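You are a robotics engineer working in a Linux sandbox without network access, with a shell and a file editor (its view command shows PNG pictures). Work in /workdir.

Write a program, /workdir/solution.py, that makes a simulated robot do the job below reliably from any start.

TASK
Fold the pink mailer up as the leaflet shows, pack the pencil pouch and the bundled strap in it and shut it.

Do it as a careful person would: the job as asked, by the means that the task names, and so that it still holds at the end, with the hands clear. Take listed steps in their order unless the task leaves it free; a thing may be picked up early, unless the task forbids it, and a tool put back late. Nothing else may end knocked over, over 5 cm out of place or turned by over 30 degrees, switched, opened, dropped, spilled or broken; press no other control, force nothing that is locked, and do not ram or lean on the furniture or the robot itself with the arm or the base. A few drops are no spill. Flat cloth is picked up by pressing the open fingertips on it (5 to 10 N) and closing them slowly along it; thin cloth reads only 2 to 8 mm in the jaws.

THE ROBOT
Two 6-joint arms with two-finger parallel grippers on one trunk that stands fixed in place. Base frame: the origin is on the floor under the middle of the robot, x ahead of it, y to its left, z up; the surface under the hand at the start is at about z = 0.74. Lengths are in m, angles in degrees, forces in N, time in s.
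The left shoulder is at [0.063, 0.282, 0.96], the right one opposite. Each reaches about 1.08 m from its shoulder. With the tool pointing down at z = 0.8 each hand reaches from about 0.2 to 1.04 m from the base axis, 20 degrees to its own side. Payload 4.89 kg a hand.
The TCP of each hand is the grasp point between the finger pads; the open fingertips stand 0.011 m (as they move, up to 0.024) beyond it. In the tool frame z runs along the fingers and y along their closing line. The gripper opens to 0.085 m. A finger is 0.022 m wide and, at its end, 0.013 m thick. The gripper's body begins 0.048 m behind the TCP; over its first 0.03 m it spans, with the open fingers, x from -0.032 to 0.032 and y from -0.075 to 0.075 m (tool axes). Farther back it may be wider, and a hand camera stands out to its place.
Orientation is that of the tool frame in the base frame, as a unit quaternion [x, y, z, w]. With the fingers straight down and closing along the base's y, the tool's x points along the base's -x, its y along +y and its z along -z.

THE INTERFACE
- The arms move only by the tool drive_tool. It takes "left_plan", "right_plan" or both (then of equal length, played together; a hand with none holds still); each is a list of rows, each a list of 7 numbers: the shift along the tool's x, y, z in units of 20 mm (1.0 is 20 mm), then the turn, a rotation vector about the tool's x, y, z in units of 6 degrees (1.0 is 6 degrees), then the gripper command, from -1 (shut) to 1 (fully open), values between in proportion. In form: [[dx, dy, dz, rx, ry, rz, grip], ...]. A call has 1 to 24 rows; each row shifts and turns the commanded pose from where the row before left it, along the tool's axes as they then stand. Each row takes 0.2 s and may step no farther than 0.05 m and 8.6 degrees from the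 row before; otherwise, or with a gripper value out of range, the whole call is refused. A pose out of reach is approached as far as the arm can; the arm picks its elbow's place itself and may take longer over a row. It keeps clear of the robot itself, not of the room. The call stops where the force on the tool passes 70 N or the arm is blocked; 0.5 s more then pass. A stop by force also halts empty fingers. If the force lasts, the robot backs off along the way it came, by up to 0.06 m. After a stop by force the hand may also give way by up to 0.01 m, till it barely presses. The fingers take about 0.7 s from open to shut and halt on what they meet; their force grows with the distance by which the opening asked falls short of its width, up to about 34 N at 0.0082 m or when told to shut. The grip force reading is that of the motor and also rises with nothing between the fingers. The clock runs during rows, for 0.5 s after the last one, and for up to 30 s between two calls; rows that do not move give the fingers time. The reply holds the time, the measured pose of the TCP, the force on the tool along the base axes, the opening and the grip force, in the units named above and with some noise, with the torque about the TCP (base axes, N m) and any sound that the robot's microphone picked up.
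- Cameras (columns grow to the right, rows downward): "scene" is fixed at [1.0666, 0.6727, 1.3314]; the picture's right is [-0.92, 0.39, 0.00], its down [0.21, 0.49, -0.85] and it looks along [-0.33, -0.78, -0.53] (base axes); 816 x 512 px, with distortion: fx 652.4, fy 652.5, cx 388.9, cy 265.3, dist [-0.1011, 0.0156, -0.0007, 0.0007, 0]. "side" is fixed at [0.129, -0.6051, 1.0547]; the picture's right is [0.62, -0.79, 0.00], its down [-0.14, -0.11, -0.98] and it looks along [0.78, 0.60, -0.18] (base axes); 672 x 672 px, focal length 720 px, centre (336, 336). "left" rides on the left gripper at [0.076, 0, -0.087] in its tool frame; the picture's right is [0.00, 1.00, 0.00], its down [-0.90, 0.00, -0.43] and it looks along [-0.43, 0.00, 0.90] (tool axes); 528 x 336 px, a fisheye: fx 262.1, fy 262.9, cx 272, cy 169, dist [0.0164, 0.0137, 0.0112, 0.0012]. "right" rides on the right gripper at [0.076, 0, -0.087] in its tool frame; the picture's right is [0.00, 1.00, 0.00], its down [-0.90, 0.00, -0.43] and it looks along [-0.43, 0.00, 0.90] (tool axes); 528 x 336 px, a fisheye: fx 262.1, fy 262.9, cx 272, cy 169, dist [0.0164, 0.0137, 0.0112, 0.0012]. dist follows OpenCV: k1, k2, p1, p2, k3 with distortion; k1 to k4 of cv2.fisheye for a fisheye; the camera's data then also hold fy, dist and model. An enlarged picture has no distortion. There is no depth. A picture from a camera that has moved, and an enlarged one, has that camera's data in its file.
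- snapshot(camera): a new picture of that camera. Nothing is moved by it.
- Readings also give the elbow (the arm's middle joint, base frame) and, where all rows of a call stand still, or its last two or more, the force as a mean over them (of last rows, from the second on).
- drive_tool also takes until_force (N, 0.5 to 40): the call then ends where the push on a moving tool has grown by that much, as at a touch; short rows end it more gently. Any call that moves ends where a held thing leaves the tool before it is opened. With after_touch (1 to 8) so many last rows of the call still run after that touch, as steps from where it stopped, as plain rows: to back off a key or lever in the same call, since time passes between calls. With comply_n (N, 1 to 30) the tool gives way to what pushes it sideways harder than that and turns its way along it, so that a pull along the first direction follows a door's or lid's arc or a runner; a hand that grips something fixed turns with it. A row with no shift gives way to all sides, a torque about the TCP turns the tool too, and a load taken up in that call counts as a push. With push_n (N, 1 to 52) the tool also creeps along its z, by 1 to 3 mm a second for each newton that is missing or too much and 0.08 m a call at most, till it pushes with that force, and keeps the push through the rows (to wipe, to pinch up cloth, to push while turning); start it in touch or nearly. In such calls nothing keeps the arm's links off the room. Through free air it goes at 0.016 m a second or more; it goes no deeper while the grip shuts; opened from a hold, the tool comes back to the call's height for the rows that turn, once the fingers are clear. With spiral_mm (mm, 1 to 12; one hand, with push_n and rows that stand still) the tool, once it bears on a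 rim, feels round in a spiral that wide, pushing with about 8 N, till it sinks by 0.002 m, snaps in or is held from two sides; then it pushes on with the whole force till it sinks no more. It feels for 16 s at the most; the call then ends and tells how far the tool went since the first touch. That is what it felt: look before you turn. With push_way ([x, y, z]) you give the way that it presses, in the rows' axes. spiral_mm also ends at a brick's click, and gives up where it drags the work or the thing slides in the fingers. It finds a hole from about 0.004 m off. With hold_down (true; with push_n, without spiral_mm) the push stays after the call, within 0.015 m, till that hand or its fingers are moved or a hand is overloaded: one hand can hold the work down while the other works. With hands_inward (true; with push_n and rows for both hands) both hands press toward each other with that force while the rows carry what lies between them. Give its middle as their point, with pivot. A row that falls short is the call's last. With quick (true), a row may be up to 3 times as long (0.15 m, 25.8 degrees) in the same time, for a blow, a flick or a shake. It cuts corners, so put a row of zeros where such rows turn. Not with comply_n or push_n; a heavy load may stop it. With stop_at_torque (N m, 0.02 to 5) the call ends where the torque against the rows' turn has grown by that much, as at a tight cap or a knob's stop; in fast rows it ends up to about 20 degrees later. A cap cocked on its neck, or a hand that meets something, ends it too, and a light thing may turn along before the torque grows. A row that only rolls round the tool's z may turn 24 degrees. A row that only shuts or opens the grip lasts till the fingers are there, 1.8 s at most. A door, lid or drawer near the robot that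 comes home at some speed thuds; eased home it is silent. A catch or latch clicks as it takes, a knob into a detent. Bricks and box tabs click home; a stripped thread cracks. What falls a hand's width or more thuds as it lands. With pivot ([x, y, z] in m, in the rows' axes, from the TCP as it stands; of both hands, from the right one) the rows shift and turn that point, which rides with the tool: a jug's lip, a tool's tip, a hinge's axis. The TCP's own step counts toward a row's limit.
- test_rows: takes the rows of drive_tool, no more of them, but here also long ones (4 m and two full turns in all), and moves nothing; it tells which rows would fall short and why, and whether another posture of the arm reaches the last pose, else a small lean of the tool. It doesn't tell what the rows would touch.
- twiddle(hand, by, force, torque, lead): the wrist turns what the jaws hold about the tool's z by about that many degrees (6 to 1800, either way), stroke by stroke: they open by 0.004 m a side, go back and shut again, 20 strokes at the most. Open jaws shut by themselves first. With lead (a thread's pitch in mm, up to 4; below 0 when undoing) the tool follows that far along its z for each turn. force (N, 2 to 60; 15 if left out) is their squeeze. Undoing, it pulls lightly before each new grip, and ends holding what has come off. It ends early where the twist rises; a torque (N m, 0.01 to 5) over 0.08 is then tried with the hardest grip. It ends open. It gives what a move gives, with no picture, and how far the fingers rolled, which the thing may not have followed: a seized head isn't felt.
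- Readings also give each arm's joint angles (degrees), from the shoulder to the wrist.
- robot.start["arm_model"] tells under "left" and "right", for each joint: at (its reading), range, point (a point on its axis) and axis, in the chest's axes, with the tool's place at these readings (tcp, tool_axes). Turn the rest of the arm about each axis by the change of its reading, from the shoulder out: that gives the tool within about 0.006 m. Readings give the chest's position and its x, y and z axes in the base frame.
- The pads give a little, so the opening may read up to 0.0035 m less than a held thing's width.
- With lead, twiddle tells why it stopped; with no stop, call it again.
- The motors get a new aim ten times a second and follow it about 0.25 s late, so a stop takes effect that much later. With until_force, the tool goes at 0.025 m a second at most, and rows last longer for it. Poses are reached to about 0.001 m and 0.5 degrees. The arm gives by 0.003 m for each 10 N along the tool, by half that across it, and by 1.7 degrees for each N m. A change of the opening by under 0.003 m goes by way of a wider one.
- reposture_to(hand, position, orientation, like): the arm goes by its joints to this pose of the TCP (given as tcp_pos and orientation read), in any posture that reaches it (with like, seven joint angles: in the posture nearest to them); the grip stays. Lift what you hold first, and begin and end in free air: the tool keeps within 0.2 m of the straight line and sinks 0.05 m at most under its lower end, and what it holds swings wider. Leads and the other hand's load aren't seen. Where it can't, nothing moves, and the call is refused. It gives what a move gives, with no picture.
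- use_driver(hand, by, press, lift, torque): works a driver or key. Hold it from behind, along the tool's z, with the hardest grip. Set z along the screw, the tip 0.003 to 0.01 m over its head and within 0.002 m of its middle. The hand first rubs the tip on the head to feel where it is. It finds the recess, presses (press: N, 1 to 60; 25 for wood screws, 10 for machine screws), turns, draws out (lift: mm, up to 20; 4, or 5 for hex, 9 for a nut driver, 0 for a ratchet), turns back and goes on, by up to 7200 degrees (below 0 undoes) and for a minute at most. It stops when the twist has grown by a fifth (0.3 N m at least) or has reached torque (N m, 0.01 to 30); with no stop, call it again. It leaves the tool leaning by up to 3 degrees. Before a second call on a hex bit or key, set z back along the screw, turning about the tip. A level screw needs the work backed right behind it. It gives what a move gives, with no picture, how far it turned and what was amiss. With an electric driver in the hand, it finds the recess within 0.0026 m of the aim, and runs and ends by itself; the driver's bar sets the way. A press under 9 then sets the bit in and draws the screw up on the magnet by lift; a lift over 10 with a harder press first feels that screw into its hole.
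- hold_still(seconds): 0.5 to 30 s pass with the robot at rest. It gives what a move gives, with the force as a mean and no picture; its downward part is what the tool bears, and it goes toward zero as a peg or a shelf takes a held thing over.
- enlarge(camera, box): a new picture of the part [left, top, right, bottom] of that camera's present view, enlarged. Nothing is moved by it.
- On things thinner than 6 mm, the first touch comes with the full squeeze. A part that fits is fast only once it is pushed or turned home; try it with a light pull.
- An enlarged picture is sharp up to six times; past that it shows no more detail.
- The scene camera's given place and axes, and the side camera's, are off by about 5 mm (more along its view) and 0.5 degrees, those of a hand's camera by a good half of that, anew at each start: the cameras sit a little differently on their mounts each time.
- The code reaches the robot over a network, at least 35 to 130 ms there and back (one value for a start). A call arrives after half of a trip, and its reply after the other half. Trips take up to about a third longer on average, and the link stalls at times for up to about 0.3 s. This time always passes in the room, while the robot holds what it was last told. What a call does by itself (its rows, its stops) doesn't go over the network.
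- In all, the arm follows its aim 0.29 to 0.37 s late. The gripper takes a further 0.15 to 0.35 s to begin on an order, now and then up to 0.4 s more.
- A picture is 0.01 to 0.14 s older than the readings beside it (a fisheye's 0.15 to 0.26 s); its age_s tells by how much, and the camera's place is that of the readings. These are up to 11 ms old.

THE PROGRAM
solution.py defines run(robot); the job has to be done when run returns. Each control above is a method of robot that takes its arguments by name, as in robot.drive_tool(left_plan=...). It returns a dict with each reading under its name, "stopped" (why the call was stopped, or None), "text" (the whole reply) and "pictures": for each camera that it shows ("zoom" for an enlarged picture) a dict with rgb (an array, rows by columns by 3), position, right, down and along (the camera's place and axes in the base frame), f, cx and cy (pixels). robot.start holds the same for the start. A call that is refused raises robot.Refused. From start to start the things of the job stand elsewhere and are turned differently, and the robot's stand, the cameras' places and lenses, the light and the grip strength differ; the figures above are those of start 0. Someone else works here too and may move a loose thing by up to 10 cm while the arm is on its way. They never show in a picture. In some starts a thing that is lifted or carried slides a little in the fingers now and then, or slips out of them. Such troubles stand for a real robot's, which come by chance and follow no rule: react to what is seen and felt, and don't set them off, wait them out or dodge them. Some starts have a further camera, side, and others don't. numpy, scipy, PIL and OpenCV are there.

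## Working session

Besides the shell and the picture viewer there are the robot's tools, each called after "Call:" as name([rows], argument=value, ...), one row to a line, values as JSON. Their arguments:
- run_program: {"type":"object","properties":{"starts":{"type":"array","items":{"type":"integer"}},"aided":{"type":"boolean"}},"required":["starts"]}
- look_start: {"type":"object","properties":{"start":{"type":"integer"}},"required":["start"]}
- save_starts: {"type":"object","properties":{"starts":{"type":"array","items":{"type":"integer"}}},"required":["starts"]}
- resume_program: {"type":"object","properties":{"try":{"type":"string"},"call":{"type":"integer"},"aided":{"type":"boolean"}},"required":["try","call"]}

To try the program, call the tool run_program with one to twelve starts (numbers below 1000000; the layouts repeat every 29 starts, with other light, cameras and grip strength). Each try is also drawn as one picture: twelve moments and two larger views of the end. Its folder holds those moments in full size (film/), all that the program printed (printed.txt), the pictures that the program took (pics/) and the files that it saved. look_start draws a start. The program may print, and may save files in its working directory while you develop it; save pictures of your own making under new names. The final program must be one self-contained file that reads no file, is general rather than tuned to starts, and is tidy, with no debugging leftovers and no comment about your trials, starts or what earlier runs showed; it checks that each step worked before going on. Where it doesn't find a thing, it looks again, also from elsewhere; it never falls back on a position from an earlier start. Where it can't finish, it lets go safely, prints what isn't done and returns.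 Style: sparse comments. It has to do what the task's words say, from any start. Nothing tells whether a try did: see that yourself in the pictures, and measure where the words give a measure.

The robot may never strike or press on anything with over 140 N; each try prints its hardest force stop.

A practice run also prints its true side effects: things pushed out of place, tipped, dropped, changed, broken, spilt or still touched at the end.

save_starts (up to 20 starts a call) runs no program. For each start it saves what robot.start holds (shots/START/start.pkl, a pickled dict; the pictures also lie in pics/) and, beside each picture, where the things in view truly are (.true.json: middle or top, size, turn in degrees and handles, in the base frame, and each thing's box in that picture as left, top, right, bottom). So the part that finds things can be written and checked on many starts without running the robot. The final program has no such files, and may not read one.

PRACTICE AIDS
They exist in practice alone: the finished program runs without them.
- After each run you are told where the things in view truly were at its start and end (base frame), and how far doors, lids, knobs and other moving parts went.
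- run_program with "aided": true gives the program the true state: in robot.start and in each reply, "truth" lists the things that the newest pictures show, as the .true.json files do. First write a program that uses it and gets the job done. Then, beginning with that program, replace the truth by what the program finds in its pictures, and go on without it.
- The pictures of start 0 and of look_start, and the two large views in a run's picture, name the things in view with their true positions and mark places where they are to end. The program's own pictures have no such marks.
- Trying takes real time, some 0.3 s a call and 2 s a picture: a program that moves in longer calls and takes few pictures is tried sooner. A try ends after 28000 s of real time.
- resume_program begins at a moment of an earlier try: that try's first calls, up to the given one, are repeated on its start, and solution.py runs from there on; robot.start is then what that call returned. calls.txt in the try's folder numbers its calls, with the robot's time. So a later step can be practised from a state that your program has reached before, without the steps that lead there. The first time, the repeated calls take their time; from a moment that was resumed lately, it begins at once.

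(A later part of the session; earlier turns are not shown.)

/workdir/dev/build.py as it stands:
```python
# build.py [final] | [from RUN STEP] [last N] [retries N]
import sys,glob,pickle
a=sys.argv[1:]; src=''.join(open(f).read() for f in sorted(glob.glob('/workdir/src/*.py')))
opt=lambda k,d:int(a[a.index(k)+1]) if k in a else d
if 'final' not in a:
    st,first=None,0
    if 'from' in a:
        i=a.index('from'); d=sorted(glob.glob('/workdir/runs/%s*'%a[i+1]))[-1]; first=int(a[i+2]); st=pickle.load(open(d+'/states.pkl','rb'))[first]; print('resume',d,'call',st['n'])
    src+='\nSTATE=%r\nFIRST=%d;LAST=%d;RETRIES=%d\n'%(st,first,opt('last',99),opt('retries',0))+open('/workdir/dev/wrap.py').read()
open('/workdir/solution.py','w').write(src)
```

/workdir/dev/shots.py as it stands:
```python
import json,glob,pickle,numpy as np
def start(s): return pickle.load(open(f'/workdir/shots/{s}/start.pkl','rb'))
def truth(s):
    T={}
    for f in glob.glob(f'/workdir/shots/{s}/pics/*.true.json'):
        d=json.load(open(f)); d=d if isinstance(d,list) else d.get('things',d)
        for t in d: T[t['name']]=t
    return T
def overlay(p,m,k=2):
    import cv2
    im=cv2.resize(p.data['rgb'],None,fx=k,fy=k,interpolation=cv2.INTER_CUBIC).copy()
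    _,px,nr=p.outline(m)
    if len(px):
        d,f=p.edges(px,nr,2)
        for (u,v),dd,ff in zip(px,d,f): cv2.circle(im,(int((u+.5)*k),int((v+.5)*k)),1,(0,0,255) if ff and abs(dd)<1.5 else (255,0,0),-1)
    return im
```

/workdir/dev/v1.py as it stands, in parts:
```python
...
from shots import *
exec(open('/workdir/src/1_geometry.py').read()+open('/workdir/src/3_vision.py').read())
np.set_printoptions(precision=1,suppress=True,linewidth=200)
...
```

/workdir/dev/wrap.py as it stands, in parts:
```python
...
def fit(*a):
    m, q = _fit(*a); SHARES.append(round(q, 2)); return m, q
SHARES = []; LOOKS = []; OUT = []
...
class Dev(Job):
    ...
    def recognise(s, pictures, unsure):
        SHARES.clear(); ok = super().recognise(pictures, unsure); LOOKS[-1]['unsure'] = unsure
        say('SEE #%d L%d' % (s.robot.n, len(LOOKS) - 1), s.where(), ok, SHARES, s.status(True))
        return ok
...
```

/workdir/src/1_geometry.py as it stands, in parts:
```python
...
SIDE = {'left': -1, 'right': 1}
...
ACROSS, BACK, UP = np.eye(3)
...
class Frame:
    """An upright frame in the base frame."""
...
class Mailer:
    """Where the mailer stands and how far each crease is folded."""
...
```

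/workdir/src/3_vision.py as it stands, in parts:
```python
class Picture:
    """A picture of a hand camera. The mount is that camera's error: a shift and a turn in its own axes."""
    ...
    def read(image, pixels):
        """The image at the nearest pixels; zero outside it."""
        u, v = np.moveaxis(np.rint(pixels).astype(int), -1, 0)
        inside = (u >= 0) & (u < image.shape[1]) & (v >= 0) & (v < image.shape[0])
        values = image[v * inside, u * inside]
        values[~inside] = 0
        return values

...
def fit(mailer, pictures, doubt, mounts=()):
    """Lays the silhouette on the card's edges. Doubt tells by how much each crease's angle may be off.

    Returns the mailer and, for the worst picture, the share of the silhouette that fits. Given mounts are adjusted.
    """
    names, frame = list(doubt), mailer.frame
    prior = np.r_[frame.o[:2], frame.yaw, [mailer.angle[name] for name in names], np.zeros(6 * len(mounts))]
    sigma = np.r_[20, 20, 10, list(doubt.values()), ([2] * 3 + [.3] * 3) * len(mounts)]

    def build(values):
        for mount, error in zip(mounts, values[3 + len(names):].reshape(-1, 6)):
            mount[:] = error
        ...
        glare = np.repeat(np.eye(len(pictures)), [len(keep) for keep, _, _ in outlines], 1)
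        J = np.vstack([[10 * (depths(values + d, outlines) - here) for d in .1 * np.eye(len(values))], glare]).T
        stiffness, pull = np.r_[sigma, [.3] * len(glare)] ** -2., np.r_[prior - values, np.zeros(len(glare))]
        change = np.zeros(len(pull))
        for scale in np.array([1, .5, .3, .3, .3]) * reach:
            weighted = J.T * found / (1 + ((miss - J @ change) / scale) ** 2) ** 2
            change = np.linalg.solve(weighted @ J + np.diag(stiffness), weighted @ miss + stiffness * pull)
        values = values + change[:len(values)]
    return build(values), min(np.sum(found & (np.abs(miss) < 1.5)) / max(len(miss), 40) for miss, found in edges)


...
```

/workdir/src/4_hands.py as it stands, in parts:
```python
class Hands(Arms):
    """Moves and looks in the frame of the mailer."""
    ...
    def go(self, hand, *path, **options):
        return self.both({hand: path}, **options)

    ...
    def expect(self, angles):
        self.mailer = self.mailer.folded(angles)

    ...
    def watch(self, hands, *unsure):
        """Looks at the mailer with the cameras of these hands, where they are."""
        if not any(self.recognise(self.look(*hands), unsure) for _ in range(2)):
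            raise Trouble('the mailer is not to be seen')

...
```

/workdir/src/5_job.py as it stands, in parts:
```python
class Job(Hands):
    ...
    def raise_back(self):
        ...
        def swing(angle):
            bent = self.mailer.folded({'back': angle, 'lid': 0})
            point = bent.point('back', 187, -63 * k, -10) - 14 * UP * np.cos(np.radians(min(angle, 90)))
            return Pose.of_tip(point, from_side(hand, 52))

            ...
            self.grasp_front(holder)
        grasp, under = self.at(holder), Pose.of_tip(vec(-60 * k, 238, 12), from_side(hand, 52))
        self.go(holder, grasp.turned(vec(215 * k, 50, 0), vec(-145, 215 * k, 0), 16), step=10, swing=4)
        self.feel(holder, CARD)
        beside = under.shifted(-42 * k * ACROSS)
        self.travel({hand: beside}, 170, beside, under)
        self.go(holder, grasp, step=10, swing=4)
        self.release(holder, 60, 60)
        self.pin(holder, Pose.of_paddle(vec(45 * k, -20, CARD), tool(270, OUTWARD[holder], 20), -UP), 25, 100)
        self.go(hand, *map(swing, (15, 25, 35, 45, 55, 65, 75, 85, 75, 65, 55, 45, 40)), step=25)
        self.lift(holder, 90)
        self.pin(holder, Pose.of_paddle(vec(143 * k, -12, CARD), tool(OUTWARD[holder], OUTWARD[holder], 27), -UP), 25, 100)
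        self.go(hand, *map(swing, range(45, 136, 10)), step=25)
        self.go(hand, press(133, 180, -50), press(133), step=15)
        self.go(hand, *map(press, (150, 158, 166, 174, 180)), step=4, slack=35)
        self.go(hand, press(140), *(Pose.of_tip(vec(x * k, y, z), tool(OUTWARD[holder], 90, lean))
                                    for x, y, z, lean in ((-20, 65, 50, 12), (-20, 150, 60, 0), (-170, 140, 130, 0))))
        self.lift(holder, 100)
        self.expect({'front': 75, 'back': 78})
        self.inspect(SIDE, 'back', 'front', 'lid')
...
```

```bash
cd /workdir; cut -c1-190 runs/059_start3/log.txt
```

```text
STEP 0 finding the things #0 t0
  #1 survey:738/overview:731 l [720. 230. 360.] w0.0 F [ 0. -0. -0.] box 749.0 101.0 y-94.0 t0 |  
  #5 survey:745 l [698. 222. 301.] w0.0 F [-1. -1.  0.] box 749.0 101.0 y-93.5 t0 |  
SEE box 1.2 0.9 y0.1 t0 | {'left': array([-1.2, -1.3, -2.2, -0.2,  0.1,  0.3]), 'right': array([ 2.2,  0.2,  1.3, -0.2, -0.2, -0.3])} bench [586.4 391.2 740. ] -90.55026440677892
ITEM L1 pencil pouch score 0.82 err [-2.7 -0.5] 2 at [-211.   207.2    9. ]
ITEM L1 bundled strap score 0.90 err [ 0.8 -0.2] 1 at [278.8  48.2   8. ]
STEP 1 raising the front wall #8 t16
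  #9 raise_front:785 r [  35. -135.  171.] w85.0 F [-1. -0. -1.] box 1.2 0.9 y0.1 t0 |  
  #11 raise_front:786 l [-3. 34. 16.] w0.0 F [-1. -1.  1.] box 1.2 0.9 y0.1 t0 |  
  #12 raise_front:786 l [-3. 33.  9.] w0.0 F [-1. -1.  0.] box 1.2 0.9 y0.1 t0 |  stopped in row 5 (left hand): the force on the too
  #13 raise_front:786 l [-3. 33.  9.] w0.0 F [ 0. -5. 23.] box 1.2 0.9 y0.1 t0 |  
SEE #15 L2 raise_front:787 True [np.float64(0.97), np.float64(0.97)] box 0.4 1.3 y0.1 t0 |
  #16 raise_front:791 r [ 35. -78.  10.] w85.0 F [ 0. -0. -0.] box 0.4 1.3 y-0.2 t0 |  
  #17 raise_front:792 r [ 35. -75.   4.] w85.0 F [-0.  1. -0.] box 0.4 1.3 y-0.2 t0 |  
  #18 raise_front:793 r [ 35. -67.   3.] w85.0 F [ 2. -6.  2.] box 0.3 3.2 y0.1 t0 |  
  #19 raise_front:796 r [ 35. -60.  27.] w85.0 F [ 2. -9. -0.] box 0.2 4.2 y0.1 t0 | f=24  
SEE #22 L3 raise_front:798 True [np.float64(0.9), np.float64(0.9)] box -0.3 1.3 y-0.1 t0 | f=25
  #23 raise_front:802 r [ 34. -72.  20.] w85.0 F [-1.  0.  0.] box -0.3 1.3 y-0.1 t0 | f=8  
  #24 raise_front:791 r [ 35. -76.  11.] w85.0 F [ 0. -0. -0.] box -0.3 1.3 y-0.1 t0 | f=8  
  #25 raise_front:792 r [ 35. -76.   3.] w85.0 F [-1.  0.  0.] box -0.3 1.3 y-0.1 t0 | f=8  
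  #26 raise_front:793 r [ 35. -68.   3.] w85.0 F [ 1. -5.  2.] box -0.3 1.3 y-0.1 t0 | f=8  
  #27 raise_front:796 r [ 35. -51.  38.] w85.0 F [-0. -5. -2.] box -0.3 1.3 y-0.1 t0 | f=46  
SEE #30 L4 raise_front:798 True [np.float64(0.69), np.float64(0.69)] box 0.2 0.2 y0.0 t0 | f=48
  #31 raise_front:805 r [ 35. -38.  47.] w30.2 F [ 0. -0.  1.] box 0.2 0.2 y0.0 t0 | f=92  
  #32 raise_front:806 r [ 35. -54.  37.] w60.8 F [ 0.  0. -1.] box 0.2 0.2 y0.0 t0 | f=68  
  #33 raise_front:807 l [-3. 29. 24.] w0.0 F [-0. -1. -0.] box 0.2 0.2 y0.0 t0 | f=68  
  #35 raise_front:809 l [-221.  -30.  169.] w0.0 F [ 1. -0. -0.] box 0.2 0.2 y0.0 t0 | f=68  
SEE #37 L5 raise_front:809 True [np.float64(0.96), np.float64(0.96)] box 1.2 0.5 y-0.0 t0 | f=68
STEP 2 drawing the blank near #37 t84
  #38 carry:834/grasp_front:828 r [ 35. -54.  32.] w30.3 F [ 0. -0.  1.] box -0.2 7.5 y0.6 t0 | f=68  
  #39 carry:834/grasp_front:829 r [ 35. -54.  34.] w2.7 F [0. 1. 3.] box 1.1 1.5 y-0.3 t0 | f=89  
  #40 carry:834/grasp_front:829 r [ 35. -54.  34.] w2.7 F [1. 1. 3.] box 1.2 0.5 y-0.3 t0 | f=89  
  #41 carry:837 r [ 35. -37. 110.] w2.7 F [0. 1. 0.] box -0.2 7.5 y-0.0 t17 | f=87  
  #42 carry:839 r [ 35. -37. 109.] w2.7 F [ 1. -1. -0.] box 0.4 7.2 y-0.1 t17 | f=87  
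  #43 carry:840 r [ 35. -54.  34.] w2.7 F [-1. -1.  4.] box 0.5 0.2 y-0.1 t0 | f=90  
  #44 carry:841 l [-219.  -31.  171.] w0.0 F [0. 0. 1.] box 1.5 0.2 y-0.1 t0 | f=90  
SEE #46 L6 carry:841 True [np.float64(0.96), np.float64(0.96)] box 1.1 0.3 y-0.2 t0 | f=90
STEP 3 raising the back wall #46 t99
  #47 raise_back:862 r [ 49. -45.  89.] w2.7 F [-1.  0.  0.] box 7.0 4.3 y-1.2 t17 | f=89  
  #48 raise_back:865 l [-60. 239.  14.] w0.0 F [-3.  2.  0.] box 9.0 3.3 y-2.6 t16 | f=90  
  #49 raise_back:866 r [ 34. -54.  34.] w2.9 F [ 2. -2.  6.] box 0.1 0.2 y-0.6 t8 | f=98  
  #50 raise_back:867 r [ 34. -54.  39.] w60.3 F [ 0. -0.  0.] box 2.1 -3.7 y-0.2 t5 | f=70  
  #51 raise_back:867 r [ 35. -54.  97.] w60.3 F [ 0.  0. -1.] box 4.1 -3.7 y-0.5 t5 | f=68  
  #52 raise_back:868 r [ 37. -20.  11.] w0.2 F [ 1.  0. -0.] box 4.1 -3.7 y-1.6 t5 | f=68  
  #53 raise_back:868 r [ 39. -20.   7.] w0.2 F [0. 0. 2.] box 6.1 -2.7 y-1.6 t1 | f=68 b=5 l=4  stopped in row 5 (right hand): the force on the to
  #54 raise_back:868 r [ 39. -20.   4.] w0.2 F [ 3. -4. 18.] box 6.1 -2.7 y-1.6 t0 | f=68 b=6 l=5  
  #56 raise_back:869 l [-62. 203. 104.] w0.0 F [-0.  0. -1.] box 6.1 -2.7 y-1.6 t0 | f=68 b=39  
  #57 raise_back:870 r [ 39. -20.  81.] w0.2 F [-1.  0.  0.] box 6.1 -3.7 y-1.6 t0 | f=68 b=39  
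  #58 raise_back:871 r [133. -13.  17.] w0.2 F [0. 0. 0.] box 7.1 -4.7 y-2.6 t0 | f=68 b=38  
  #59 raise_back:871 r [133. -12.   8.] w0.2 F [0. 0. 1.] box 7.1 -4.7 y-2.6 t0 | f=68 b=38  stopped in row 6 (right hand): the force on the to
  #60 raise_back:871 r [133. -12.   7.] w0.2 F [ 1. -6. 19.] box 7.1 -4.7 y-2.6 t0 | f=68 b=38  
  #61 raise_back:872 l [-63. -71. 141.] w0.0 F [ 0. -0.  0.] box 7.1 -4.7 y-2.1 t0 | f=68 b=29  
  #62 raise_back:873 l [-21.  26.  36.] w0.0 F [ 0. -0. -0.] box 7.1 -4.7 y-2.1 t0 | f=68 b=29  
  #63 raise_back:874 l [-19.  11.   4.] w0.0 F [ 2. -0.  9.] box 7.1 -4.7 y-2.1 t0 | f=68 b=29  
  #64 raise_back:875 l [-169.  140.  130.] w0.0 F [0. 1. 0.] box 7.1 -4.7 y-1.6 t0 | f=68 b=29  
  #65 raise_back:877 r [130. -11.  97.] w0.2 F [-1.  1. -0.] box 7.1 -4.7 y-1.6 t0 | f=68 b=29  
  #67 raise_back:879 l [-220.  -30.  171.] w0.0 F [-0.  0.  0.] box 7.1 -4.7 y-2.1 t0 |  
SEE #70 L7 raise_back:879 True [np.float64(0.75), np.float64(0.97)] box 0.5 -0.3 y-0.2 t0 |
TROUBLE #70 the back panel is folded by only 29 degrees ['raise_back:880', 'require:707'] box 0.5 -0.3 y-0.2 t0 |
END real 281
```

```bash
cd /workdir && ls -l --time-style=full-iso runs/058*/looks.pkl runs/058*/film.png | cut -c25-; python - <<'E'
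s=open('src/5_job.py').read()
s=s.replace('''-UP), 25, 100)
        self.go(hand, *map(swing, (15, 25''','''-UP), 25, 100)
        self.expect({'front': 70, 'back': 6, 'lid': 4})
        self.watch(SIDE)
        self.go(hand, *map(swing, (15, 25''')
s=s.replace('''-UP), 25, 100)
        self.go(hand, *map(swing, range''','''-UP), 25, 100)
        self.expect({'back': 41, 'lid': 0})
        self.watch(SIDE, 'back')
        self.go(hand, *map(swing, range''')
s=s.replace("-63 * k, -10)","-60 * k, -10)")
open('src/5_job.py','w').write(s)
s=open('dev/wrap.py').read().replace("round(q, 2)","round(float(q), 2)"); open('dev/wrap.py','w').write(s)
E
cat > dev/lk.py <<'E'
# lk.py RUN idx.. : refit saved looks, overlay -> tmp/m.png
import sys,glob,time; sys.path.insert(0,'/workdir/dev')
from shots import *
from PIL import Image
exec(''.join(open(f).read() for f in sorted(glob.glob('/workdir/src/*.py'))))
np.set_printoptions(precision=1,suppress=True,linewidth=200)
def looks(run): return pickle.load(open(sorted(glob.glob('/workdir/runs/%s*'%run))[-1]+'/looks.pkl','rb'))
def pics(l): return [Picture(d,np.array(l['state']['mount'][h])) for h,d in zip(l['hands'],l['data'])]
def prior(l): return Mailer(Frame(*l['state']['frame']),l['state']['angle'])
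def sheet(tiles,cols,k=1):
    tiles=tiles+[tiles[0]*0]*(-len(tiles)%cols); im=np.vstack([np.hstack(tiles[i:i+cols]) for i in range(0,len(tiles),cols)])
    Image.fromarray(cv2.resize(im,None,fx=k,fy=k,interpolation=cv2.INTER_AREA)).save('/workdir/tmp/m.png')
if __name__=='__main__':
    L=looks(sys.argv[1]); tiles=[]
    for i in map(int,sys.argv[2:]):
        l=L[i]; P=pics(l); h=Hands.__new__(Hands); h.mailer=prior(l); t=time.time()
        ok=h.recognise(P,l['unsure']) if 'unsure' in l else None
        print(i,l['where'],ok,'%.1fs'%(time.time()-t),{k:round(v) for k,v in h.mailer.angle.items() if v})
        tiles+=[overlay(p,h.mailer) for p in P]
    n=len(tiles); sheet(tiles,1 if n==1 else 2 if n<5 else 3,1 if n==1 else .7 if n<5 else .48)
E
python dev/lk.py 059 2 4 5 7; python dev/build.py from 059 3
```

```text
 1333112 1970-01-01 00:00:00.000000000 +0000 runs/058_start1/film.png
 2136635 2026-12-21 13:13:36.738154856 +0000 runs/058_start1/looks.pkl
 1296246 1970-01-01 00:00:00.000000000 +0000 runs/058_start13/film.png
 2136974 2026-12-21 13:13:10.349316878 +0000 runs/058_start13/looks.pkl
 1238045 1970-01-01 00:00:00.000000000 +0000 runs/058_start16/film.png
 2136650 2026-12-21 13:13:08.682415393 +0000 runs/058_start16/looks.pkl
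 1175380 1970-01-01 00:00:00.000000000 +0000 runs/058_start19/film.png
 2136841 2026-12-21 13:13:10.929459614 +0000 runs/058_start19/looks.pkl
 1226649 1970-01-01 00:00:00.000000000 +0000 runs/058_start8/film.png
 2137028 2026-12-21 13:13:08.149316789 +0000 runs/058_start8/looks.pkl
2 raise_front:787 True 0.6s {'front': 1}
4 raise_front:798 True 0.9s {'front': 48}
5 raise_front:809 True 0.6s {'front': 67}
7 raise_back:879 True 1.5s {'front': 66, 'back': 29, 'lid': 1}
resume /workdir/runs/059_start3 call 46
```

View /workdir/tmp/m.png

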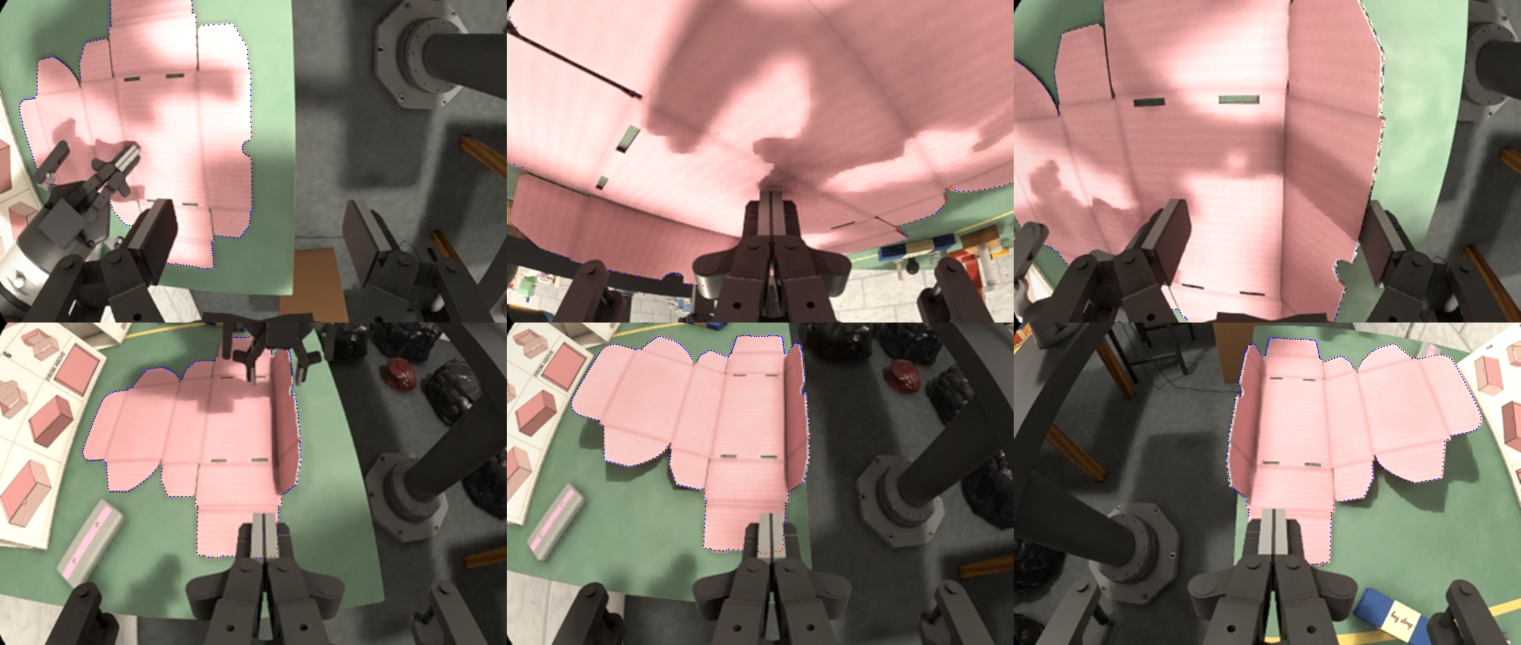

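```bash
cd /workdir && python - <<'E'
s=open('src/3_vision.py').read()
s=s.replace("min(np.sum(found & (np.abs(miss) < 1.5)) / max(len(miss), 40) for miss, found in edges)","np.sum(found & (np.abs(miss) < 1.5)) / max(len(miss), 50)")
s=s.replace("Returns the mailer and, for the worst picture, the share of the silhouette that fits. Given mounts are adjusted.","Returns the mailer and the share of the silhouette that fits. The mounts that are given are adjusted too.")
open('src/3_vision.py','w').write(s)
E
python dev/build.py
```

```text
(no output)
```

Call:
run_program(starts=[3,1,7,8], aided=true)

```text
start 3: the program ran to its end; ended at 221 s after 104 calls; force stops 0; side effects: order box front is still touched; order box left front ear is still touched; order box left back ear is still touched; picture: runs/060_start3/film.png
truly, at the start (base frame, m): pink mailer middle [0.749, 0.101, 0.741], turned -94.0 degrees; pencil pouch middle [0.968, 0.3, 0.749], turned -123.0 degrees; pink mailer inside top [0.753, 0.101, 0.743], turned -94.0 degrees; bundled strap middle [0.779, -0.179, 0.748], turned -32.0 degrees; pink mailer left front ear middle [0.674, 0.217, 0.741], turned to -0.0 degrees (shut 90.0, open 0.0); pivot pin middle [0.715, -0.27, 0.763], turned -90.0 degrees; pink mailer right inner wall middle [0.737, -0.084, 0.741], turned to 0.0 degrees (shut 90.0, open 0.0); pink mailer right front ear middle [0.66, -0.005, 0.741], turned to -0.0 degrees (shut 90.0, open 0.0); pink mailer right wall top middle [0.739, -0.052, 0.741], turned to 0.0 degrees (shut 90.0, open 0.0); pink mailer left inner wall middle [0.76, 0.286, 0.741], turned to 0.0 degrees (shut 90.0, open 0.0); ball grip middle [0.715, -0.355, 0.758], turned -90.0 degrees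; pink mailer left wall top middle [0.758, 0.254, 0.741], turned to 0.0 degrees (shut 90.0, open 0.0); return spring middle [0.785, -0.27, 0.755], turned -90.0 degrees; pink mailer left outer wall middle [0.756, 0.221, 0.741], turned to -0.0 degrees (shut 90.0, open 0.0); pink mailer right outer wall middle [0.741, -0.019, 0.741], turned to -0.0 degrees (shut 90.0, open 0.0); pink mailer front wall middle [0.666, 0.106, 0.741], turned to 0.0 degrees (shut 90.0, open 0.0)
truly, at the end (base frame, m): pink mailer middle [0.661, 0.112, 0.742], turned -94.0 degrees; pencil pouch middle [0.968, 0.3, 0.749], turned -123.0 degrees; pink mailer inside top [0.665, 0.112, 0.743], turned -94.0 degrees; bundled strap middle [0.779, -0.179, 0.748], turned -32.0 degrees; pink mailer left front ear middle [0.629, 0.202, 0.775], turned to 87.8 degrees (shut 90.0, open 0.0); pink mailer left back ear middle [0.706, 0.197, 0.776], turned to 87.8 degrees (shut 90.0, open 0.0); pink mailer front wall middle [0.6, 0.116, 0.77], turned to 75.6 degrees (shut 90.0, open 0.0); pink mailer left outer wall middle [0.669, 0.232, 0.742], turned to 0.0 degrees (shut 90.0, open 0.0); pink mailer right front ear middle [0.593, 0.005, 0.769], turned to -1.0 degrees (shut 90.0, open 0.0); pink mailer left wall top middle [0.671, 0.265, 0.742], turned to -0.0 degrees (shut 90.0, open 0.0); pink mailer left inner wall middle [0.673, 0.297, 0.742], turned to -0.0 degrees (shut 90.0, open 0.0); pink mailer back wall middle [0.724, 0.108, 0.77], turned to 72.6 degrees (shut 90.0, open 0.0); pink mailer left lid wing middle [0.754, 0.207, 0.849], turned to 0.8 degrees (shut 90.0, open 0.0); pink mailer right outer wall middle [0.653, -0.008, 0.742], turned to 0.1 degrees (shut 90.0, open 0.0); pink mailer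 right wall top middle [0.651, -0.041, 0.742], turned to 1.0 degrees (shut 90.0, open 0.0); pink mailer lid middle [0.748, 0.106, 0.848], turned to 0.6 degrees (shut 90.0, open 0.0)
truly, parts that move: pink mailer left front ear turns from 90 (shut) to 0 (open) degrees: -0 at the start, -1.1 to 156.8 on the way, 87.8 at the end; pink mailer right inner wall turns from 90 (shut) to 0 (open) degrees: 0 at the start, 0 to 0.2 on the way, 0.1 at the end; pink mailer right front ear turns from 90 (shut) to 0 (open) degrees: -0 at the start, -1.1 to -0 on the way, -1 at the end; pink mailer right wall top turns from 90 (shut) to 0 (open) degrees: 0 at the start, 0 to 1.3 on the way, 1 at the end; pink mailer left inner wall turns from 90 (shut) to 0 (open) degrees: 0 at the start, 0 to 0 on the way, -0 at the end; pink mailer left wall top turns from 90 (shut) to 0 (open) degrees: 0 at the start, 0 to 0 on the way, -0 at the end; pink mailer left outer wall turns from 90 (shut) to 0 (open) degrees: -0 at the start, -0 to 0.5 on the way, 0 at the end; pink mailer right outer wall turns from 90 (shut) to 0 (open) degrees: -0 at the start, -0.1 to 1.8 on the way, 0.1 at the end
TROUBLE #104 the left hand does not hold what it should ['first_side:988', 'clasp_ears:918', 'pinch:644', 'feel:648'] box 1.7 1.3 y-0.2 t0 | f=76 b=73 lfe=88 lbe=88

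start 1: the program ran to its end; ended at 213 s after 95 calls; force stops 0; side effects: order box front is still touched; order box left front ear is still touched; order box left back ear is still touched; picture: runs/060_start1/film.png
truly, at the start (base frame, m): pink mailer middle [0.562, -0.038, 0.741], turned -44.0 degrees; pencil pouch middle [0.57, 0.246, 0.749], turned 22.0 degrees; pink mailer inside top [0.565, -0.035, 0.743], turned -44.0 degrees; bundled strap middle [0.868, -0.076, 0.748], turned -49.0 degrees; pink mailer left lid wing middle [0.604, 0.152, 0.741], turned to 0.0 degrees (shut 90.0, open 0.0); pink mailer right front ear middle [0.586, -0.174, 0.741], turned to -0.0 degrees (shut 90.0, open 0.0); pink mailer front wall middle [0.505, -0.098, 0.741], turned to 0.0 degrees (shut 90.0, open 0.0); pink mailer tuck flap middle [0.731, 0.138, 0.741], turned to -0.0 degrees (shut 90.0, open 0.0); leaflet middle [0.892, 0.229, 0.873], turned -44.0 degrees; pink mailer right outer wall middle [0.649, -0.121, 0.741], turned to -0.0 degrees (shut 90.0, open 0.0); pink mailer left back ear middle [0.539, 0.098, 0.741], turned to 0.0 degrees (shut 90.0, open 0.0); pink mailer right wall top middle [0.673, -0.144, 0.741], turned to 0.0 degrees (shut 90.0, open 0.0); pink mailer lid middle [0.677, 0.081, 0.741], turned to -0.0 degrees (shut 90.0, open 0.0); pink mailer right inner wall middle [0.696, -0.166, 0.741], turned to 0.0 degrees (shut 90.0, open 0.0); pink mailer left front ear middle [0.425, -0.02, 0.741], turned to -0.0 degrees (shut 90.0, open 0.0); pink mailer right back ear middle [0.699, -0.056, 0.741], turned to 0.0 degrees (shut 90.0, open 0.0)
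truly, at the end (base frame, m): pink mailer middle [0.525, -0.034, 0.741], turned -77.0 degrees; pencil pouch middle [0.57, 0.246, 0.749], turned 22.0 degrees; pink mailer inside top [0.529, -0.034, 0.743], turned -77.0 degrees; bundled strap middle [0.868, -0.076, 0.748], turned -49.0 degrees; pink mailer left front ear middle [0.467, 0.041, 0.775], turned to 92.5 degrees (shut 90.0, open 0.0); pink mailer left back ear middle [0.544, 0.059, 0.776], turned to 92.3 degrees (shut 90.0, open 0.0); pink mailer front wall middle [0.465, -0.049, 0.77], turned to 74.3 degrees (shut 90.0, open 0.0); pink mailer left outer wall middle [0.497, 0.083, 0.742], turned to 0.1 degrees (shut 90.0, open 0.0); pink mailer right front ear middle [0.49, -0.157, 0.768], turned to -1.0 degrees (shut 90.0, open 0.0); pink mailer left wall top middle [0.49, 0.115, 0.742], turned to 0.0 degrees (shut 90.0, open 0.0); pink mailer back wall middle [0.586, -0.02, 0.77], turned to 72.3 degrees (shut 90.0, open 0.0); pink mailer left inner wall middle [0.482, 0.146, 0.742], turned to 0.0 degrees (shut 90.0, open 0.0); pink mailer left lid wing middle [0.587, 0.084, 0.848], turned to 1.2 degrees (shut 90.0, open 0.0); pink mailer right outer wall middle [0.553, -0.152, 0.742], turned to 0.1 degrees (shut 90.0, open 0.0); pink mailer right wall top middle [0.56, -0.184, 0.742], turned to 1.0 degrees (shut 90.0, open 0.0); pink mailer lid middle [0.61, -0.014, 0.848], turned to 0.6 degrees (shut 90.0, open 0.0)
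truly, parts that move: pink mailer left lid wing turns from 90 (shut) to 0 (open) degrees: 0 at the start, 0 to 2.4 on the way, 1.2 at the end; pink mailer right front ear turns from 90 (shut) to 0 (open) degrees: -0 at the start, -1.1 to -0 on the way, -1 at the end; pink mailer front wall turns from 90 (shut) to 0 (open) degrees: 0 at the start, 0 to 96.5 on the way, 74.3 at the end; pink mailer tuck flap turns from 90 (shut) to 0 (open) degrees: -0 at the start, -0 to 1.5 on the way, 1.3 at the end; pink mailer right outer wall turns from 90 (shut) to 0 (open) degrees: -0 at the start, -0.1 to 1.9 on the way, 0.1 at the end; pink mailer left back ear turns from 90 (shut) to 0 (open) degrees: 0 at the start, -30.3 to 147.5 on the way, 92.3 at the end; pink mailer right wall top turns from 90 (shut) to 0 (open) degrees: 0 at the start, 0 to 1.4 on the way, 1 at the end; pink mailer lid turns from 90 (shut) to 0 (open) degrees: -0 at the start, -0 to 7.5 on the way, 0.6 at the end
TROUBLE #95 the left hand does not hold what it should ['first_side:988', 'clasp_ears:918', 'pinch:644', 'feel:648'] box -2.1 -1.0 y-0.2 t0 | f=74 b=72 lfe=92 lbe=92

start 7: the program ran to its end; ended at 168 s after 84 calls; force stops 0; side effects: order box flap is still touched; order box left side is still touched; picture: runs/060_start7/film.png
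truly, at the start (base frame, m): pink mailer middle [0.736, 0.052, 0.741], turned -123.0 degrees; pencil pouch middle [0.969, 0.155, 0.749], turned 41.0 degrees; pink mailer inside top [0.739, 0.049, 0.743], turned -123.0 degrees; bundled strap middle [0.888, -0.235, 0.748], turned 152.0 degrees; pink mailer left front ear middle [0.727, 0.189, 0.741], turned to -0.0 degrees (shut 90.0, open 0.0); pink mailer front wall middle [0.666, 0.097, 0.741], turned to 0.0 degrees (shut 90.0, open 0.0); pink mailer left wall top middle [0.819, 0.18, 0.741], turned to 0.0 degrees (shut 90.0, open 0.0); pink mailer left inner wall middle [0.837, 0.207, 0.741], turned to 0.0 degrees (shut 90.0, open 0.0); pink mailer left outer wall middle [0.801, 0.153, 0.741], turned to -0.0 degrees (shut 90.0, open 0.0); pink mailer right inner wall middle [0.635, -0.104, 0.741], turned to 0.0 degrees (shut 90.0, open 0.0); pink mailer right wall top middle [0.652, -0.077, 0.741], turned to 0.0 degrees (shut 90.0, open 0.0); pink mailer left back ear middle [0.865, 0.1, 0.741], turned to 0.0 degrees (shut 90.0, open 0.0); pink mailer right front ear middle [0.606, 0.003, 0.741], turned to -0.0 degrees (shut 90.0, open 0.0); pink mailer right outer wall middle [0.67, -0.05, 0.741], turned to -0.0 degrees (shut 90.0, open 0.0); pink mailer back wall middle [0.806, 0.006, 0.741], turned to -0.0 degrees (shut 90.0, open 0.0); pink mailer right back ear middle [0.744, -0.086, 0.741], turned to 0.0 degrees (shut 90.0, open 0.0)
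truly, at the end (base frame, m): pink mailer middle [0.664, -0.014, 0.742], turned -88.0 degrees; pencil pouch middle [0.969, 0.155, 0.749], turned 41.0 degrees; pink mailer inside top [0.668, -0.014, 0.743], turned -88.0 degrees; bundled strap middle [0.888, -0.235, 0.748], turned 152.0 degrees; pink mailer left wall top middle [0.659, 0.139, 0.741], turned to 1.1 degrees (shut 90.0, open 0.0); pink mailer left outer wall middle [0.66, 0.106, 0.741], turned to -0.1 degrees (shut 90.0, open 0.0); pink mailer left inner wall middle [0.658, 0.171, 0.742], turned to 0.2 degrees (shut 90.0, open 0.0); pink mailer left front ear middle [0.595, 0.095, 0.767], turned to -1.0 degrees (shut 90.0, open 0.0); pink mailer right lid wing middle [0.804, -0.111, 0.817], turned to 1.2 degrees (shut 90.0, open 0.0); pink mailer tuck flap middle [0.857, -0.008, 0.87], turned to 1.6 degrees (shut 90.0, open 0.0); pink mailer left back ear middle [0.735, 0.099, 0.76], turned to 0.7 degrees (shut 90.0, open 0.0); pink mailer lid middle [0.801, -0.01, 0.816], turned to 2.2 degrees (shut 90.0, open 0.0); pink mailer front wall middle [0.599, -0.016, 0.769], turned to 68.5 degrees (shut 90.0, open 0.0); pink mailer left lid wing middle [0.797, 0.091, 0.817], turned to 1.3 degrees (shut 90.0, open 0.0); pink mailer right back ear middle [0.742, -0.123, 0.76], turned to 0.1 degrees (shut 90.0, open 0.0); pink mailer back wall middle [0.74, -0.012, 0.761], turned to 40.8 degrees (shut 90.0, open 0.0)
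truly, parts that move: pink mailer left front ear turns from 90 (shut) to 0 (open) degrees: -0 at the start, -1.1 to -0 on the way, -1 at the end; pink mailer front wall turns from 90 (shut) to 0 (open) degrees: 0 at the start, 0 to 96 on the way, 68.5 at the end; pink mailer left wall top turns from 90 (shut) to 0 (open) degrees: 0 at the start, 0 to 1.1 on the way, 1.1 at the end; pink mailer left inner wall turns from 90 (shut) to 0 (open) degrees: 0 at the start, 0 to 0.2 on the way, 0.2 at the end; pink mailer left outer wall turns from 90 (shut) to 0 (open) degrees: -0 at the start, -0.1 to 1.4 on the way, -0.1 at the end; pink mailer right inner wall turns from 90 (shut) to 0 (open) degrees: 0 at the start, 0 to 0 on the way, 0 at the end; pink mailer right wall top turns from 90 (shut) to 0 (open) degrees: 0 at the start, 0 to 0 on the way, 0 at the end; pink mailer left back ear turns from 90 (shut) to 0 (open) degrees: 0 at the start, 0 to 0.7 on the way, 0.7 at the end
TROUBLE #84 the mailer is not to be seen ['raise_back:875', 'watch:695'] box -0.2 -1.0 y1.0 t0 | f=68 b=41

start 8: the program ran to its end; ended at 210 s after 96 calls; force stops 0; side effects: order box front is still touched; order box left front ear is still touched; order box left back ear is still touched; picture: runs/060_start8/film.png
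truly, at the start (base frame, m): pink mailer middle [0.716, -0.015, 0.741], turned -83.0 degrees; pencil pouch middle [0.991, 0.156, 0.749], turned 84.0 degrees; pink mailer inside top [0.72, -0.014, 0.743], turned -83.0 degrees; bundled strap middle [0.885, -0.3, 0.748], turned 175.0 degrees; pink mailer left front ear middle [0.621, 0.085, 0.741], turned to -0.0 degrees (shut 90.0, open 0.0); pivot pin middle [0.715, -0.42, 0.763], turned -90.0 degrees; pink mailer left inner wall middle [0.693, 0.17, 0.741], turned to 0.0 degrees (shut 90.0, open 0.0); pink mailer left wall top middle [0.697, 0.138, 0.741], turned to 0.0 degrees (shut 90.0, open 0.0); pink mailer left outer wall middle [0.701, 0.105, 0.741], turned to -0.0 degrees (shut 90.0, open 0.0); return spring middle [0.785, -0.42, 0.755], turned -90.0 degrees; pink mailer right inner wall middle [0.74, -0.199, 0.741], turned to 0.0 degrees (shut 90.0, open 0.0); ball grip middle [0.715, -0.505, 0.758], turned -90.0 degrees; pink mailer right front ear middle [0.649, -0.135, 0.741], turned to -0.0 degrees (shut 90.0, open 0.0); pink mailer right wall top middle [0.736, -0.167, 0.741], turned to 0.0 degrees (shut 90.0, open 0.0); press ram middle [0.865, -0.42, 0.791], turned -90.0 degrees; pink mailer front wall middle [0.634, -0.025, 0.741], turned to 0.0 degrees (shut 90.0, open 0.0)
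truly, at the end (base frame, m): pink mailer middle [0.657, -0.006, 0.742], turned -92.0 degrees; pencil pouch middle [0.992, 0.157, 0.749], turned 85.0 degrees; pink mailer inside top [0.661, -0.006, 0.743], turned -92.0 degrees; bundled strap middle [0.885, -0.3, 0.748], turned 175.0 degrees; pink mailer left front ear middle [0.623, 0.082, 0.775], turned to 91.2 degrees (shut 90.0, open 0.0); pink mailer left back ear middle [0.698, 0.08, 0.775], turned to 90.9 degrees (shut 90.0, open 0.0); pink mailer front wall middle [0.597, -0.004, 0.77], turned to 77.5 degrees (shut 90.0, open 0.0); pink mailer left outer wall middle [0.661, 0.115, 0.742], turned to 0.0 degrees (shut 90.0, open 0.0); pink mailer right front ear middle [0.593, -0.115, 0.769], turned to -1.0 degrees (shut 90.0, open 0.0); pink mailer left wall top middle [0.662, 0.148, 0.742], turned to 0.1 degrees (shut 90.0, open 0.0); pink mailer left inner wall middle [0.663, 0.18, 0.743], turned to 0.0 degrees (shut 90.0, open 0.0); pink mailer back wall middle [0.718, -0.008, 0.771], turned to 75.4 degrees (shut 90.0, open 0.0); pink mailer left lid wing middle [0.741, 0.092, 0.851], turned to 1.1 degrees (shut 90.0, open 0.0); pink mailer right outer wall middle [0.653, -0.126, 0.742], turned to 0.3 degrees (shut 90.0, open 0.0); pink mailer right wall top middle [0.652, -0.159, 0.742], turned to 1.0 degrees (shut 90.0, open 0.0); pink mailer lid middle [0.738, -0.009, 0.85], turned to 0.8 degrees (shut 90.0, open 0.0)
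truly, parts that move: pink mailer left front ear turns from 90 (shut) to 0 (open) degrees: -0 at the start, -1.2 to 154.4 on the way, 91.2 at the end; pink mailer left inner wall turns from 90 (shut) to 0 (open) degrees: 0 at the start, 0 to 0.1 on the way, 0 at the end; pink mailer left wall top turns from 90 (shut) to 0 (open) degrees: 0 at the start, 0 to 0.1 on the way, 0.1 at the end; pink mailer left outer wall turns from 90 (shut) to 0 (open) degrees: -0 at the start, -0 to 0.1 on the way, 0 at the end; pink mailer right inner wall turns from 90 (shut) to 0 (open) degrees: 0 at the start, 0 to 0 on the way, -0 at the end; pink mailer right front ear turns from 90 (shut) to 0 (open) degrees: -0 at the start, -1.2 to -0 on the way, -1 at the end; pink mailer right wall top turns from 90 (shut) to 0 (open) degrees: 0 at the start, 0 to 1.3 on the way, 1 at the end; pink mailer front wall turns from 90 (shut) to 0 (open) degrees: 0 at the start, 0 to 95.6 on the way, 77.5 at the end
TROUBLE #96 the left hand does not hold what it should ['first_side:988', 'clasp_ears:918', 'pinch:644', 'feel:648'] box -0.4 1.2 y-0.6 t0 | f=78 b=75 lfe=91 lbe=91
```

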